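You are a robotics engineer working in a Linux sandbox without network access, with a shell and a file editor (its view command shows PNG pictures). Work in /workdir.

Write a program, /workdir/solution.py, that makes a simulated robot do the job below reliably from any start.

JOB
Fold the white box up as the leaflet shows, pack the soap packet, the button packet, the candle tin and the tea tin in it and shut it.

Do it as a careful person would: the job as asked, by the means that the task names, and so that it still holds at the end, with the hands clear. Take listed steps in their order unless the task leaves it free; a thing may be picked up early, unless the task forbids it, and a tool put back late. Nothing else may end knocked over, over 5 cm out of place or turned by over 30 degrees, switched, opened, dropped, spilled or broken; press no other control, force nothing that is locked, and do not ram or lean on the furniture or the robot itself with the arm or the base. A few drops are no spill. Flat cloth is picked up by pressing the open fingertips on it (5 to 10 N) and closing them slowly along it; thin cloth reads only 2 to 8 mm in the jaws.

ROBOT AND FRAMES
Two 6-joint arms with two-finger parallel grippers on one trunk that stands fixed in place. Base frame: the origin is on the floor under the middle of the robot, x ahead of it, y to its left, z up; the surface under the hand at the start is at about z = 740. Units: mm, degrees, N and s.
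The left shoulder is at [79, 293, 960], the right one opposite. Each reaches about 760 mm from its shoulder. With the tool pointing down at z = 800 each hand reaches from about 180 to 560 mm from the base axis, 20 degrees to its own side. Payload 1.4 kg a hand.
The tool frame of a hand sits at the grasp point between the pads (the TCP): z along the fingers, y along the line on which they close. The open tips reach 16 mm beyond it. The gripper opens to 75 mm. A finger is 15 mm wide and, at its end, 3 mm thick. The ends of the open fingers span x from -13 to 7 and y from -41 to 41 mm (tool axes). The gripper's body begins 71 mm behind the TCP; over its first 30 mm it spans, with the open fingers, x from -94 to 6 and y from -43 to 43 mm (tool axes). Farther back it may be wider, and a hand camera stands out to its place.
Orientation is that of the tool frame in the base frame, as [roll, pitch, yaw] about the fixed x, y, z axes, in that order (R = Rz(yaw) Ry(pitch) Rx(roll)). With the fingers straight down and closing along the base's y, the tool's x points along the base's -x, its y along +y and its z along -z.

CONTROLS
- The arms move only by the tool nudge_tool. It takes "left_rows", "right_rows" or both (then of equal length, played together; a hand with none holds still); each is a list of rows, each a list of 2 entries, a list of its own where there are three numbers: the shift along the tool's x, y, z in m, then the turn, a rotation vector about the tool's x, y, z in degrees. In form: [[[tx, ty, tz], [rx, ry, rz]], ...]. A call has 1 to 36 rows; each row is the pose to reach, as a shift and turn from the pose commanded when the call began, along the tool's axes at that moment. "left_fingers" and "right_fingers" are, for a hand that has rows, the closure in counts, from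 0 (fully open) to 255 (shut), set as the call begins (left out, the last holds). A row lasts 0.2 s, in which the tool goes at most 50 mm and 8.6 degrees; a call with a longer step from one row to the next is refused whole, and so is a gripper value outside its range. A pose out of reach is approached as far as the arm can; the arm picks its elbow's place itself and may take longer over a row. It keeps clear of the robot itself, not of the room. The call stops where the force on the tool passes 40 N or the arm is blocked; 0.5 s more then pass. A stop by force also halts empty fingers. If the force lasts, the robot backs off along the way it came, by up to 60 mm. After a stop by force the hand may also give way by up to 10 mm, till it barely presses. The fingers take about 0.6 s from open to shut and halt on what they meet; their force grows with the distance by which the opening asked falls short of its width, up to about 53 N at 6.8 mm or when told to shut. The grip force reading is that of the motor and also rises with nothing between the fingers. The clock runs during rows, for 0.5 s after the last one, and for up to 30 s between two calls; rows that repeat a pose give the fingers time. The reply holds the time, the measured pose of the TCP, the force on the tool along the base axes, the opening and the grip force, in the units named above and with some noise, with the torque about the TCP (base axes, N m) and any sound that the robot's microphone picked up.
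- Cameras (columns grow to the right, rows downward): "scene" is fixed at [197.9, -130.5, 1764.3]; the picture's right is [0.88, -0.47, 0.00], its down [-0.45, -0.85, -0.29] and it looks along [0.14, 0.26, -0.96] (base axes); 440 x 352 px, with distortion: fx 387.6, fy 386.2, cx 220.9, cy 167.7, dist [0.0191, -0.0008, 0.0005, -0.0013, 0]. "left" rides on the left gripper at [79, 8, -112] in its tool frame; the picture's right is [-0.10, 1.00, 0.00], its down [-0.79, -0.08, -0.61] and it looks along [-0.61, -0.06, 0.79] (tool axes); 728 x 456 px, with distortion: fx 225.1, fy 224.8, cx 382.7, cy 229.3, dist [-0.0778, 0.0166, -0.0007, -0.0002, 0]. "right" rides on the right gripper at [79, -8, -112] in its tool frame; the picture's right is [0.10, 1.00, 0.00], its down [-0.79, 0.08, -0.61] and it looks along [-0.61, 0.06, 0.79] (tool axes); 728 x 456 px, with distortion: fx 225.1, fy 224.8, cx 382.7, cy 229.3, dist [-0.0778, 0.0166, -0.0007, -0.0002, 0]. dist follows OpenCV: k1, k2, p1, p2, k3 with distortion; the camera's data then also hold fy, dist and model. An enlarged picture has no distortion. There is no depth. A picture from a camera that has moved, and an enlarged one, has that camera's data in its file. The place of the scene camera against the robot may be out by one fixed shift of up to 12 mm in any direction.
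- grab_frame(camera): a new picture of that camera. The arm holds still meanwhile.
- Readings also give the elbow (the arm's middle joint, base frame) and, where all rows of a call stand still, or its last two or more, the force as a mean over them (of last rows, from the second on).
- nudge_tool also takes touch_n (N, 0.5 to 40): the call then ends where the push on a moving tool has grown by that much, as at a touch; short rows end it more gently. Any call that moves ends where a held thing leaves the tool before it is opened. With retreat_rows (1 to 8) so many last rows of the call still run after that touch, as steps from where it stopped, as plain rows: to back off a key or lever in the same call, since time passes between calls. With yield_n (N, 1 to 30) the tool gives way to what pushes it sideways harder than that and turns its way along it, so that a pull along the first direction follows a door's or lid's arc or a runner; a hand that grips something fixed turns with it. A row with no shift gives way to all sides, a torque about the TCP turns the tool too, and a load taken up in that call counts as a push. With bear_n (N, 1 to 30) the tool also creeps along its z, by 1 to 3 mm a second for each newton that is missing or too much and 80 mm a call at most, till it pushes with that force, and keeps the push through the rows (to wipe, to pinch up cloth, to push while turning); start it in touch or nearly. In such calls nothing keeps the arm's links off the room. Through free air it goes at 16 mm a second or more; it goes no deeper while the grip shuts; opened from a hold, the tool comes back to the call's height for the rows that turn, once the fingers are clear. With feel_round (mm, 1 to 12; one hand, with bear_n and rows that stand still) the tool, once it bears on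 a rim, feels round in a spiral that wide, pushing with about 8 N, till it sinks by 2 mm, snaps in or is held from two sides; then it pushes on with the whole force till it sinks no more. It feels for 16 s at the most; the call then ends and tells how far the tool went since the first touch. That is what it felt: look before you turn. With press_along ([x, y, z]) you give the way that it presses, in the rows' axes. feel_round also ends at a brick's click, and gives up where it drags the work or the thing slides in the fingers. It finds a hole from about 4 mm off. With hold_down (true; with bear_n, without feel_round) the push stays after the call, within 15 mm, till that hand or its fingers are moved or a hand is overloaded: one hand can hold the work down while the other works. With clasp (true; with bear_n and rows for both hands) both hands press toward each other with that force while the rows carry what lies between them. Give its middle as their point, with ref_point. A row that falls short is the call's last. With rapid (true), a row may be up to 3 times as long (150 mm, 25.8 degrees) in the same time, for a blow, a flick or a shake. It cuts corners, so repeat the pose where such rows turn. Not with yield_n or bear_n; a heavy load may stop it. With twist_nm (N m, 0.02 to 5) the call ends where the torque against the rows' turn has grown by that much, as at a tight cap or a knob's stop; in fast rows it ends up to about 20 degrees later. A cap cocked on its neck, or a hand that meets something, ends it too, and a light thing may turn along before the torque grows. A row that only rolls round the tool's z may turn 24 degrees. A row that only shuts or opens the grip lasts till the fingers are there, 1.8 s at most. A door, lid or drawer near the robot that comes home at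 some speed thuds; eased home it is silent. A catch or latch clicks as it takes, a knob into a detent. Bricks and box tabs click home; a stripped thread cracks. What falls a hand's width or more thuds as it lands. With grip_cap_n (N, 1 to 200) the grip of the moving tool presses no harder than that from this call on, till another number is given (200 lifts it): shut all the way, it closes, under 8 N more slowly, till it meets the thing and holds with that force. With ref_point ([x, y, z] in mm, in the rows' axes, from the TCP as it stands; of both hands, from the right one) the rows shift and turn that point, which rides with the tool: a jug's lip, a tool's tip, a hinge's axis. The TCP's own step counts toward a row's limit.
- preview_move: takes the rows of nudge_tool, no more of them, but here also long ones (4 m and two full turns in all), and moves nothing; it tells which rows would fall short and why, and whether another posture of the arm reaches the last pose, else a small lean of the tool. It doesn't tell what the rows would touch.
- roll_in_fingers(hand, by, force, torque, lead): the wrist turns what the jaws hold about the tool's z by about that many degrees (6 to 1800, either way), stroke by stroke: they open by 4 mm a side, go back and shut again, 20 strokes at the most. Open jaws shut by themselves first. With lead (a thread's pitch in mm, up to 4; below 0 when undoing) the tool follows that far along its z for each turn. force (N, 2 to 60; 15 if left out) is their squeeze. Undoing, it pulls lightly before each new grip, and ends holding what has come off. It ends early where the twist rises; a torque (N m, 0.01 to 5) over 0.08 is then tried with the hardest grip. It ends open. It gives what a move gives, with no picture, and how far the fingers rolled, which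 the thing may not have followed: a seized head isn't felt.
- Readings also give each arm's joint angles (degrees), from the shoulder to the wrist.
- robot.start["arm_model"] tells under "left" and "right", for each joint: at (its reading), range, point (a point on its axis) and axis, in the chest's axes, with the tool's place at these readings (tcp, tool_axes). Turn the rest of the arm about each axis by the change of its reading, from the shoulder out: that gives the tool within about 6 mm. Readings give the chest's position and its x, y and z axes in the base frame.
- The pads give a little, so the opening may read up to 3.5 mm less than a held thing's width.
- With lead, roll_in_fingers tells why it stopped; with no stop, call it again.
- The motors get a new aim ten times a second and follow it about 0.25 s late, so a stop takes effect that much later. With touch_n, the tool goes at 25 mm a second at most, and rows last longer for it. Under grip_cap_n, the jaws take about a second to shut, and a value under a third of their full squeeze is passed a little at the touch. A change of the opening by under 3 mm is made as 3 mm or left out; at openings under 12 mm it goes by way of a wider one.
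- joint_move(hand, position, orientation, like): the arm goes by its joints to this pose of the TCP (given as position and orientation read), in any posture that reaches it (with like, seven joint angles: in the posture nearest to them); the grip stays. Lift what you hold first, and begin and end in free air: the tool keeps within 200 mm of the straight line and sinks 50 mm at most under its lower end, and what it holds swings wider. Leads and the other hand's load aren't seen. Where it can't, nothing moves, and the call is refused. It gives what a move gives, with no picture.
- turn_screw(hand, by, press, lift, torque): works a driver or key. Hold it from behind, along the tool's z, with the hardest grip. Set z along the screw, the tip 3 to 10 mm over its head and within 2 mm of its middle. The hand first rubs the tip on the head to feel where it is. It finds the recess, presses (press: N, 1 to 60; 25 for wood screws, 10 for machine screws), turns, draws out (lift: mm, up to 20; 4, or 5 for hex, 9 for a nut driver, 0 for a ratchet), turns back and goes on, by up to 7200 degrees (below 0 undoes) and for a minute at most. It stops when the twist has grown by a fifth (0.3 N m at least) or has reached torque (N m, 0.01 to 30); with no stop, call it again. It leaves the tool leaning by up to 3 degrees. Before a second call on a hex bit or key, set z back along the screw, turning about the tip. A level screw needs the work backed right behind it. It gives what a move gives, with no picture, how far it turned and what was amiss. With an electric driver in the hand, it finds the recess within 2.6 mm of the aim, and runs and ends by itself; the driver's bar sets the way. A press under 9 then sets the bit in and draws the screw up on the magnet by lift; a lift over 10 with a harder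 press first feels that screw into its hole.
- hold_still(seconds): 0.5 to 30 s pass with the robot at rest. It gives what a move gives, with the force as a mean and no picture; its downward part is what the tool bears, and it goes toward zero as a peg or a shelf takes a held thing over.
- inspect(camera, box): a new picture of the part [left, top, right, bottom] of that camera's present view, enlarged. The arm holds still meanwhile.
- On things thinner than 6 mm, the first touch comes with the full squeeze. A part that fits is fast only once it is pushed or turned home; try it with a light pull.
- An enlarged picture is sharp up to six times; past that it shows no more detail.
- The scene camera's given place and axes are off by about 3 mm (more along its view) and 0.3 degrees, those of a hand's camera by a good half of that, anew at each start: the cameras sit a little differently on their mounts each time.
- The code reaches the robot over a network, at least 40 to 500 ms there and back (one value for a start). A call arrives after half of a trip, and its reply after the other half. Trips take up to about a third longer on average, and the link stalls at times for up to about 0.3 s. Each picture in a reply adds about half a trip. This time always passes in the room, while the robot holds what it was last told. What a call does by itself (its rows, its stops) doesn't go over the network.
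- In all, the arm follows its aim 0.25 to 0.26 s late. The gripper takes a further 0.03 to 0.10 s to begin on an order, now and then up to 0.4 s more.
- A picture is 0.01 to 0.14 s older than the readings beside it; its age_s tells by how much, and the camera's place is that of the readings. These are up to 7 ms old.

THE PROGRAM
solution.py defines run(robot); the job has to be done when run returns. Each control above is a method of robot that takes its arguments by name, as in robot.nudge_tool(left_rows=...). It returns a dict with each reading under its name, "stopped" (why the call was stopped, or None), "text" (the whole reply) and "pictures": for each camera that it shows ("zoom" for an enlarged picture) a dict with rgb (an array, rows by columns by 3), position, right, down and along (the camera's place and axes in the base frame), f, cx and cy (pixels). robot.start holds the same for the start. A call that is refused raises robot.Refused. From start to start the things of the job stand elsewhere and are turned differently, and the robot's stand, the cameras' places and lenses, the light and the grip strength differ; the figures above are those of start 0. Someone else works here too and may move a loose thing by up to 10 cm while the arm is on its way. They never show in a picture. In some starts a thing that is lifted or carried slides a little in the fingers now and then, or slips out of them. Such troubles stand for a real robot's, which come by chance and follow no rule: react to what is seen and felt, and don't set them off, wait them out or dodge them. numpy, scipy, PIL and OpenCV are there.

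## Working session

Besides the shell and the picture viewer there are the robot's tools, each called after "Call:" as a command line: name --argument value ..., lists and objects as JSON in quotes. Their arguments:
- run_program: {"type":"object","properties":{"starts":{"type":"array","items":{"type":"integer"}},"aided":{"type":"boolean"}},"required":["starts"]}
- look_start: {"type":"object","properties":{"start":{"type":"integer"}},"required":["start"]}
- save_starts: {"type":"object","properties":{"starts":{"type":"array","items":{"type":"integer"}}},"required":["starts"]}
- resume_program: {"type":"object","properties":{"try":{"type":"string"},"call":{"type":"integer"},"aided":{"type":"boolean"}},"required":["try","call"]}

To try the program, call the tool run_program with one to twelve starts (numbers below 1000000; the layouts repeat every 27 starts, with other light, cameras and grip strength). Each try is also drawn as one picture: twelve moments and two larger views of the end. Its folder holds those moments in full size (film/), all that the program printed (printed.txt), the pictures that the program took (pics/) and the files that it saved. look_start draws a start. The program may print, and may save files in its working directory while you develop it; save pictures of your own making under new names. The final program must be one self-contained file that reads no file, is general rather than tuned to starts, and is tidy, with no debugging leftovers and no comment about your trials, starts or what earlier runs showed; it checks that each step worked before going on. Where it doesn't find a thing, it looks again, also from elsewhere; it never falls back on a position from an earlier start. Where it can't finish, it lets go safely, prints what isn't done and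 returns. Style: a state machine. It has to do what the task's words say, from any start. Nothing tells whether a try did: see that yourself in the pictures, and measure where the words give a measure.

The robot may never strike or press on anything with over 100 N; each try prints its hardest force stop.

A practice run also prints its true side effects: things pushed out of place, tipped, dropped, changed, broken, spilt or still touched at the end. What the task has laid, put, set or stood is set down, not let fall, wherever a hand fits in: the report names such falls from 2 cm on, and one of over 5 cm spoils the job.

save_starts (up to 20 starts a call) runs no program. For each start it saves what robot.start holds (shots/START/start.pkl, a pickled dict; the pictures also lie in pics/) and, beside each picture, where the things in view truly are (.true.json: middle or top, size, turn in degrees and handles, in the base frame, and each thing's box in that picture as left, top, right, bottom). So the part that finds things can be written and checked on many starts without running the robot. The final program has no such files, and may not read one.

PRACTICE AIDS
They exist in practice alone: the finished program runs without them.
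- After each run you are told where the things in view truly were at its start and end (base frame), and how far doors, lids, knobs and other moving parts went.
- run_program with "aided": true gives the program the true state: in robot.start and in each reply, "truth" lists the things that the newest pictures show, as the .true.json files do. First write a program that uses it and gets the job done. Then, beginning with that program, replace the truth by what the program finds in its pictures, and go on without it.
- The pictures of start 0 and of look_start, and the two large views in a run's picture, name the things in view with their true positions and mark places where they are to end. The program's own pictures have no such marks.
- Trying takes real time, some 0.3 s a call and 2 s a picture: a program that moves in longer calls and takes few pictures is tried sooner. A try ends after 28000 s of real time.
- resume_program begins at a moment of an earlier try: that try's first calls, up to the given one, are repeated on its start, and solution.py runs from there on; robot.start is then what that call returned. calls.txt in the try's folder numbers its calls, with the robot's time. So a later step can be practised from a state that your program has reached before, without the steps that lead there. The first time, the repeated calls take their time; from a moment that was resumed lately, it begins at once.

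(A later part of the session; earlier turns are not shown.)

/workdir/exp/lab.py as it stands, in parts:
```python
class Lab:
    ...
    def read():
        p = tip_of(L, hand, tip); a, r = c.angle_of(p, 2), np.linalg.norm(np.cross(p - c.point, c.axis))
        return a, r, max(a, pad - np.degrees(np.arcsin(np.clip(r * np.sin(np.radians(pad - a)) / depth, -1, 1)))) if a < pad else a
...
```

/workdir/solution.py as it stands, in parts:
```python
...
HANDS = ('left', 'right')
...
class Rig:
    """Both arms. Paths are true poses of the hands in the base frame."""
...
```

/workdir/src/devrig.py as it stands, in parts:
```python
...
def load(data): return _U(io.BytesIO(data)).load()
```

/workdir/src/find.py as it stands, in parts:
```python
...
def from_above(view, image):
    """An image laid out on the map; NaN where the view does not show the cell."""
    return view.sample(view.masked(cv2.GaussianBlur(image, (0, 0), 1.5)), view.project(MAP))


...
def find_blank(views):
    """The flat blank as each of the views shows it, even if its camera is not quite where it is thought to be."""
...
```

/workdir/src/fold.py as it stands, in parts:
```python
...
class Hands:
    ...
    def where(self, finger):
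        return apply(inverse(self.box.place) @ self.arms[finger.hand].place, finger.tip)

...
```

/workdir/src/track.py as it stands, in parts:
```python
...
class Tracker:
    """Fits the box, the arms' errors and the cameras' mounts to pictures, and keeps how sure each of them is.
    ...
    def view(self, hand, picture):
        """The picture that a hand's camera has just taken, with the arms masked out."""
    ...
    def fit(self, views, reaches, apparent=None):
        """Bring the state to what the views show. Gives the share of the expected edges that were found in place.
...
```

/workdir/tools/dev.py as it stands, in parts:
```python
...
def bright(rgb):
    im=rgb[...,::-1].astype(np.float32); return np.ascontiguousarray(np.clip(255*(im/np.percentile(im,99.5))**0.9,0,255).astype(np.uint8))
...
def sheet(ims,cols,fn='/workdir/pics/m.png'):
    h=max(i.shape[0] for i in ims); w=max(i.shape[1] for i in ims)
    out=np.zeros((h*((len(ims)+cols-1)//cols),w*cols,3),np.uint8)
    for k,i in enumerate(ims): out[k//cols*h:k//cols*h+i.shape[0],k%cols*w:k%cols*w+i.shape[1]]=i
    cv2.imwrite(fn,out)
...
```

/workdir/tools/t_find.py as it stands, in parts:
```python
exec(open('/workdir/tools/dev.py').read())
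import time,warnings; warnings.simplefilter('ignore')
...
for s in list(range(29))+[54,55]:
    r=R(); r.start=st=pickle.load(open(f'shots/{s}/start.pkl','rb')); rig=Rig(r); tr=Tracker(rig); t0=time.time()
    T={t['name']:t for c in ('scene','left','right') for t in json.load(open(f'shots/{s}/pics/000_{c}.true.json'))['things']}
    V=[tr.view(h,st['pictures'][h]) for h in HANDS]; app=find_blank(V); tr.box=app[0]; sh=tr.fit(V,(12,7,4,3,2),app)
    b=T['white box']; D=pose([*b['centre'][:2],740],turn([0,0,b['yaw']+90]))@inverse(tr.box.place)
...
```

```bash
cd /workdir && cat runs/047_start20/printed.txt | cut -c1-200; python3 - <<'E'
import json,glob
for s in (0,1,14):
    T={t['name']:t for c in ('scene','left','right') for t in json.load(open(f'shots/{s}/pics/000_{c}.true.json'))['things']}
    print(s)
    for n,t in T.items():
        if not n.startswith('white box '): print('  ',{k:v for k,v in t.items() if k!='box'})
E
```

```text
[978] over: (323,-61,89) back=90 flap=54 front=89 inner=85 LFE=90 LW=97 lid=55 RS=90 RW=95 rim=94 | l tip [-15.2   1.2 106.9] lag [1.4 1.3 0.9] push [-1.8 -0.2 -1.9] 
reads 59.41846146559615 56.70010623695061
mark over call 980
[984] taken: (323,-62,89) flap=68 lid=58 RBE=90 | r tip [-72.3 -42.   97.7] lag [-3.2 -2.2  7.1] push [ 0.6  0.1 -3.5] 
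[988] backed: (323,-62,89) LBE=90 | l tip [ 73.8 -40.1  38.4] lag [ 1.3 -0.1  2.4] push [-0.7  0.2 -0.7]  | r tip [-72.1 -42.   97.4] lag [-3.  -2.2  6.8] push [ 0.5  0.1 -3.3] 
[990] 63 76: (322,-58,90) flap=78 lid=62 | l tip [ 72.6 -41.   38.3] lag [ 0.1 -1.   2.3] push [-1.9 -0.3 -0.5]  | r tip [-67.6 -41.6  84.8] lag [-2.9 -1.7 -1.7] push [ 1.3  0.2 -2.5] 
[992] 66 88: (322,-58,90) flap=88 lid=64 | l tip [ 72.4 -41.   38.3] lag [-0.1 -1.   2.3] push [-2.5 -0.3 -0.5]  | r tip [-63.5 -41.4  76.3] lag [-1.8 -1.6  0.1] push [ 1.9  0.1 -2.6] 
[994] 67 98: (322,-58,90) flap=98 lid=65 | l tip [ 72.3 -41.   38.3] lag [-0.2 -1.   2.3] push [-3.  -0.3 -0.4]  | r tip [-58.9 -41.4  71.1] lag [-1.3 -1.6 -0.8] push [ 2.3  0.3 -2.1] 
[996] 67 106: (322,-58,90) flap=103 | l tip [ 72.1 -41.2  38.3] lag [-0.4 -1.1  2.3] push [-2.9 -0.  -0.4]  | r tip [-55.7 -41.4  70.3] lag [-1.9 -1.6 -0.7] push [ 2.8  0.2 -1.7] 
[998] 68 106: (322,-58,90)  | l tip [ 72.2 -41.1  38.1] lag [-0.3 -1.   2.1] push [-2.7  0.1 -0.3]  | r tip [-55.2 -41.3  70. ] lag [-0.9 -1.5  1.1] push [ 2.8  0.1 -2.2] 
[1000] 73 106: (322,-58,90) flap=106 lid=69 | l tip [ 72.2 -41.1  38. ] lag [-0.3 -1.   2. ] push [-2.7  0.1 -0.3]  | r tip [-55.1 -41.4  62. ] lag [ 0.4 -1.6  3.9] push [ 2.8 -0.1 -4.1] 
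[1002] 76 106: (322,-58,90) flap=109 lid=72 | l tip [ 72.3 -41.1  38. ] lag [-0.2 -1.   2. ] push [-2.8  0.1 -0.3]  | r tip [-53.7 -41.   57.5] lag [ 2.1 -1.2  5.9] push [ 2.5 -0.2 -6.8] 
mark tucked call 1002
[1004] upper: (321,-72,90) flap=104 lid=66 | r tip [  2.7 -40.   72.4] lag [11.1 -0.1  3.1] push [-1.9 -0.4 -0.3] 
[1006] 84 3: (322,-72,90) flap=100 lid=73 | r tip [ -0.4 -40.4  65.2] lag [10.1 -0.6  6.9] push [-1.1 -0.2 -4.8] 
[1008] 90 3: (322,-72,90) flap=97 lid=80 | r tip [ -1.7 -40.4  59. ] lag [ 9.4 -0.6  9.1] push [-0.6 -0.2 -5.9] 
[1010] 90 8: (322,-73,90) flap=93 lid=87 | r tip [ -2.7 -40.1  52.7] lag [ 8.4 -0.3  2.7] push [-1.3 -0.1 -8.1] 
mark shut call 1010
[1012] off: (321,-73,90) back=87 flap=90 lid=89
back=87.0 lid=89.0 rim=93.8 flap=89.7 inner=85.4 front=89.4
back=87.0 lid=89.0 rim=93.8 flap=89.7 inner=85.4 front=89.4
back=87.0 lid=89.0 rim=93.8 flap=89.7 inner=85.4 front=89.4
0
   {'name': 'white box', 'centre': [374.0, 25.0, 741.0], 'size': [193.0, 138.0, 3.0], 'yaw': -63.0, 'tilt': 0, 'foot_top_z': [740.0, 743.0]}
   {'name': 'soap packet', 'centre': [230.0, 236.0, 749.0], 'size': [62.0, 40.0, 19.0], 'yaw': 63.0, 'tilt': 0, 'foot_top_z': [740.0, 759.0]}
   {'name': 'button packet', 'centre': [376.0, -193.0, 749.0], 'size': [56.0, 38.0, 18.0], 'yaw': 106.0, 'tilt': 0, 'foot_top_z': [740.0, 758.0]}
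   {'name': 'candle tin', 'centre': [347.0, 270.0, 750.0], 'size': [46.0, 46.0, 20.0], 'yaw': 125.0, 'tilt': 0, 'foot_top_z': [740.0, 760.0]}
   {'name': 'tea tin', 'centre': [483.0, -263.0, 750.0], 'size': [44.0, 44.0, 20.0], 'yaw': -11.0, 'tilt': 0, 'foot_top_z': [740.0, 760.0]}
1
   {'name': 'white box', 'centre': [459.0, -25.0, 741.0], 'size': [193.0, 138.0, 3.0], 'yaw': 140.0, 'tilt': 0, 'foot_top_z': [740.0, 743.0]}
   {'name': 'soap packet', 'centre': [450.0, 264.0, 749.0], 'size': [62.0, 40.0, 19.0], 'yaw': -66.0, 'tilt': 0, 'foot_top_z': [740.0, 759.0]}
   {'name': 'button packet', 'centre': [474.0, -300.0, 749.0], 'size': [56.0, 38.0, 18.0], 'yaw': -106.0, 'tilt': 0, 'foot_top_z': [740.0, 758.0]}
   {'name': 'candle tin', 'centre': [302.0, 283.0, 750.0], 'size': [46.0, 46.0, 20.0], 'yaw': 88.0, 'tilt': 0, 'foot_top_z': [740.0, 760.0]}
   {'name': 'tea tin', 'centre': [233.0, -318.0, 750.0], 'size': [44.0, 44.0, 20.0], 'yaw': -123.0, 'tilt': 0, 'foot_top_z': [740.0, 760.0]}
14
   {'name': 'white box', 'centre': [404.0, 59.0, 741.0], 'size': [193.0, 138.0, 3.0], 'yaw': -112.0, 'tilt': 0, 'foot_top_z': [740.0, 743.0]}
   {'name': 'soap packet', 'centre': [585.0, 285.0, 749.0], 'size': [62.0, 40.0, 19.0], 'yaw': -16.0, 'tilt': 0, 'foot_top_z': [740.0, 759.0]}
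   {'name': 'button packet', 'centre': [385.0, -161.0, 749.0], 'size': [56.0, 38.0, 18.0], 'yaw': -69.0, 'tilt': 0, 'foot_top_z': [740.0, 758.0]}
   {'name': 'candle tin', 'centre': [394.0, 429.0, 750.0], 'size': [46.0, 46.0, 20.0], 'yaw': 135.0, 'tilt': 0, 'foot_top_z': [740.0, 760.0]}
   {'name': 'tea tin', 'centre': [418.0, -257.0, 750.0], 'size': [44.0, 44.0, 20.0], 'yaw': -58.0, 'tilt': 0, 'foot_top_z': [740.0, 760.0]}
```

View /workdir/runs/047_start20/film.png

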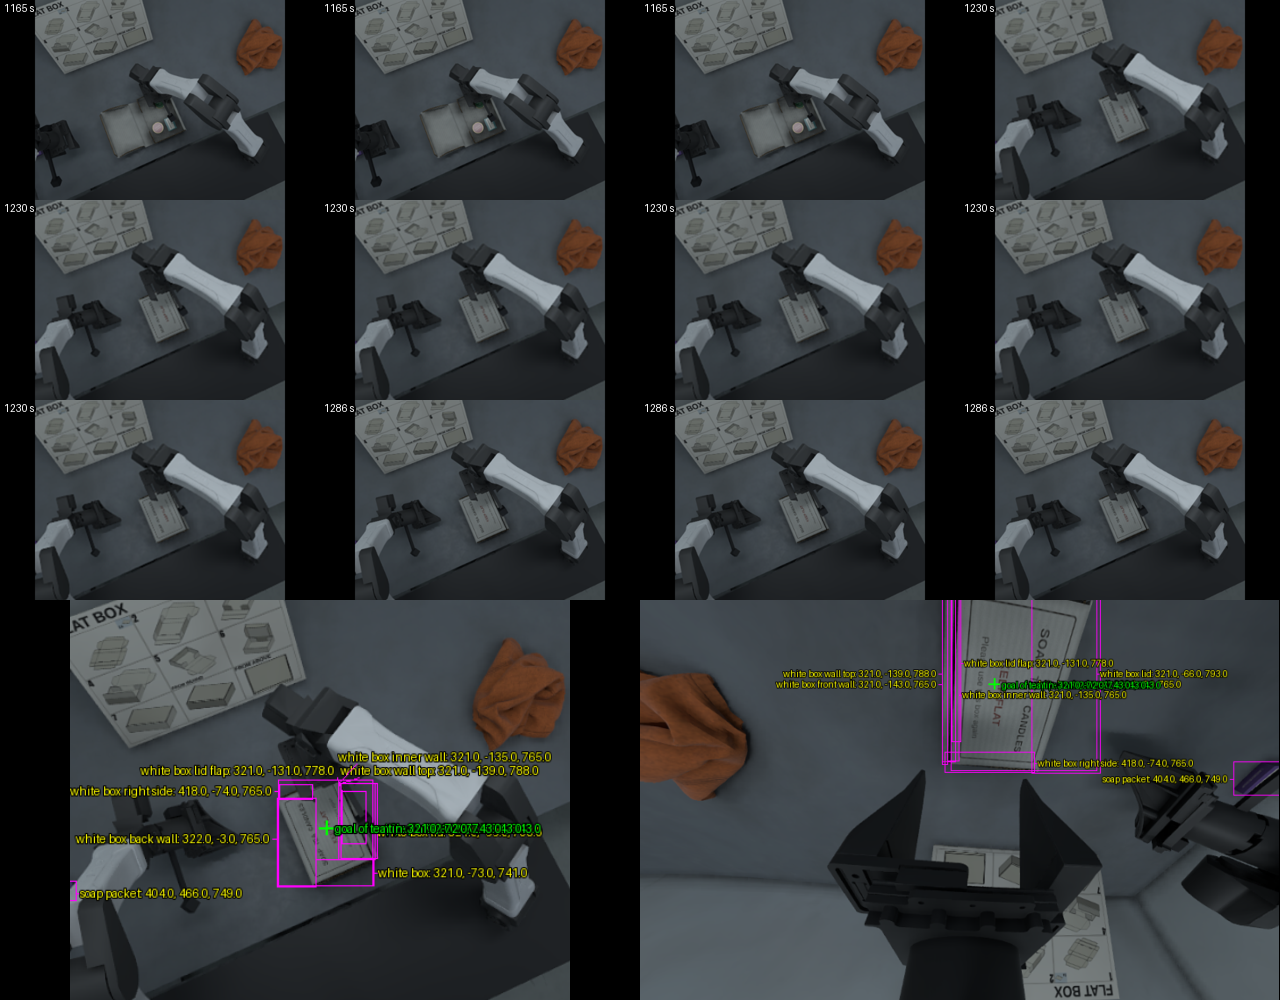

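```bash
cd /workdir && cat > tools/t_map.py <<'E'
exec(open('/workdir/tools/dev.py').read())
import warnings; warnings.simplefilter('ignore')
class R: pass
ims=[]
for s in [int(a) for a in sys.argv[1:]]:
    r=R(); r.start=st=pickle.load(open(f'shots/{s}/start.pkl','rb')); rig=Rig(r); tr=Tracker(rig)
    V=[tr.view(h,st['pictures'][h]) for h in HANDS]; app=find_blank(V); tr.box=app[0]; sh=tr.fit(V,(12,7,4,3,2),app)
    M=[from_above(v,bright(v.rgb).astype(np.float32)) for v in V]
    im=np.where(np.isfinite(M[0])&((MAP[...,1:2]>0)|~np.isfinite(M[1])),M[0],M[1]); im=np.nan_to_num(im).astype(np.uint8)
    im=cv2.resize(np.ascontiguousarray(im[::-1,::-1]),None,fx=1.3,fy=1.3); cv2.putText(im,str(s),(3,14),0,0.5,(0,255,255),1); ims.append(im)
sheet(ims,4)
E
python3 tools/t_map.py 0 1 2 3 5 7 9 10 13 14 17 21 22 23 24 26 && python3 tools/t_find.py 2>&1 | cut -c1-110 && python3 tools/t_map.py 0 1 2 3 5 7 9 10 13 14 17 21 22 23 24 26
```

```text
0 0.97 [-3.  -0.2] 0.2 | 1 -0 | 1 0 | 3 | -- E 145.0 L 795.0 1.0s
1 0.97 [-1.5 -1.1] 0.4 | 1 -1 | 1 -3 | 2 | 2 E 115.0 L 795.0 1.0s
2 0.91 [-1.4 -7.5] 1.5 | 3 1 | 1 -1 | 1 | 3 E 95.0 L 795.0 1.0s
3 0.97 [-1.6 -0.8] -0.7 | 4 0 | 1 1 | 3 | 5 E 175.0 L 795.0 1.0s
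4 0.95 [5.4 2.6] -0.4 | -- | 1 0 | -- | 2 E 90.0 L 665.0 1.0s
5 0.98 [-0.   0.1] 0.2 | 3 -1 | 4 2 | 1 | 3 E 155.0 L 625.0 1.1s
6 0.98 [-6.2 -0.6] -0.4 | 2 -3 | 3 1 | 1 | -- E 105.0 L 795.0 1.1s
7 0.92 [11.7  0.9] -0.6 | 1 0 | 1 -0 | 5 | -- E 120.0 L 635.0 1.1s
8 1.00 [-13.5   2.7] -1.2 | 1 -1 | 6 3 | 1 | 2 E 200.0 L 795.0 1.2s
9 0.92 [ 5.7 -0.4] -0.3 | 1 -1 | 1 -0 | 2 | 3 E 115.0 L 630.0 1.1s
10 0.98 [9.5 0.3] -1.9 | 0 1 | 2 -0 | 2 | 7 E 175.0 L 630.0 1.1s
11 0.99 [-0.3 -2. ] -0.5 | 2 1 | 0 -1 | 1 | 3 E 105.0 L 795.0 1.0s
12 0.97 [-3.1  0.7] 1.5 | 1 1 | -- | 4 | 3 E 170.0 L 730.0 1.1s
13 0.94 [-1.8 -0.3] 0.4 | 0 -0 | 3 -1 | 2 | 3 E 95.0 L 575.0 1.1s
14 0.94 [-2.4  0.4] 0.1 | -- | -- | 1 | 7 E 90.0 L 795.0 1.0s
15 0.97 [ 4.7 -3.5] 0.2 | 2 -1 | 2 -2 | 2 | 3 E 215.0 L 795.0 1.1s
16 0.97 [-2.2 -3.7] -0.7 | 2 1 | 2 -1 | 2 | 2 E 205.0 L 795.0 1.0s
17 0.81 [-16.3  -5.2] 1.4 | 2 1 | -- | -- | 5 E 185.0 L 795.0 1.0s
18 0.94 [-0.  -0.6] 0.2 | 3 -1 | 2 1 | 2 | 2 E 150.0 L 615.0 1.1s
19 0.96 [-2.2  2.1] -0.7 | 3 4 | 2 0 | 1 | 3 E 105.0 L 795.0 1.1s
20 0.98 [ 3.4 -0.5] 0.3 | 1 0 | -- | 2 | 4 E 165.0 L 795.0 1.1s
21 0.98 [7.9 6.7] -2.2 | 4 2 | 2 1 | 1 | 6 E 125.0 L 795.0 1.0s
22 0.93 [-1.8  0.3] -2.2 | 2 -1 | 1 -0 | 3 | -- E 95.0 L 610.0 1.0s
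23 0.98 [-8.2  3.6] -1.5 | 1 2 | 3 1 | 3 | -- E 195.0 L 795.0 1.0s
24 0.97 [ 4.9 -0.7] 1.3 | 1 -1 | -- | -- | 3 E 95.0 L 710.0 0.9s
25 0.97 [ 2.3 -0.1] -1.2 | 3 -0 | 2 1 | 5 | 6 E 175.0 L 795.0 1.1s
26 0.98 [-0.   5.2] -0.3 | 3 3 | 2 0 | 4 | 6 E 160.0 L 795.0 1.1s
27 0.97 [-3.9  0.2] -0.2 | -- | 1 2 | 3 | -- E 90.0 L 680.0 1.1s
28 0.97 [0.1 3.3] 0.2 | 1 -1 | 1 -2 | 2 | -- E 175.0 L 795.0 1.0s
54 0.98 [-4.6 -2.2] 0.3 | -- | 1 0 | 3 | -- E 165.0 L 795.0 1.0s
55 0.97 [-1.5  3.7] 0.3 | 1 0 | 1 -3 | 2 | 1 E 155.0 L 795.0 1.0s
```

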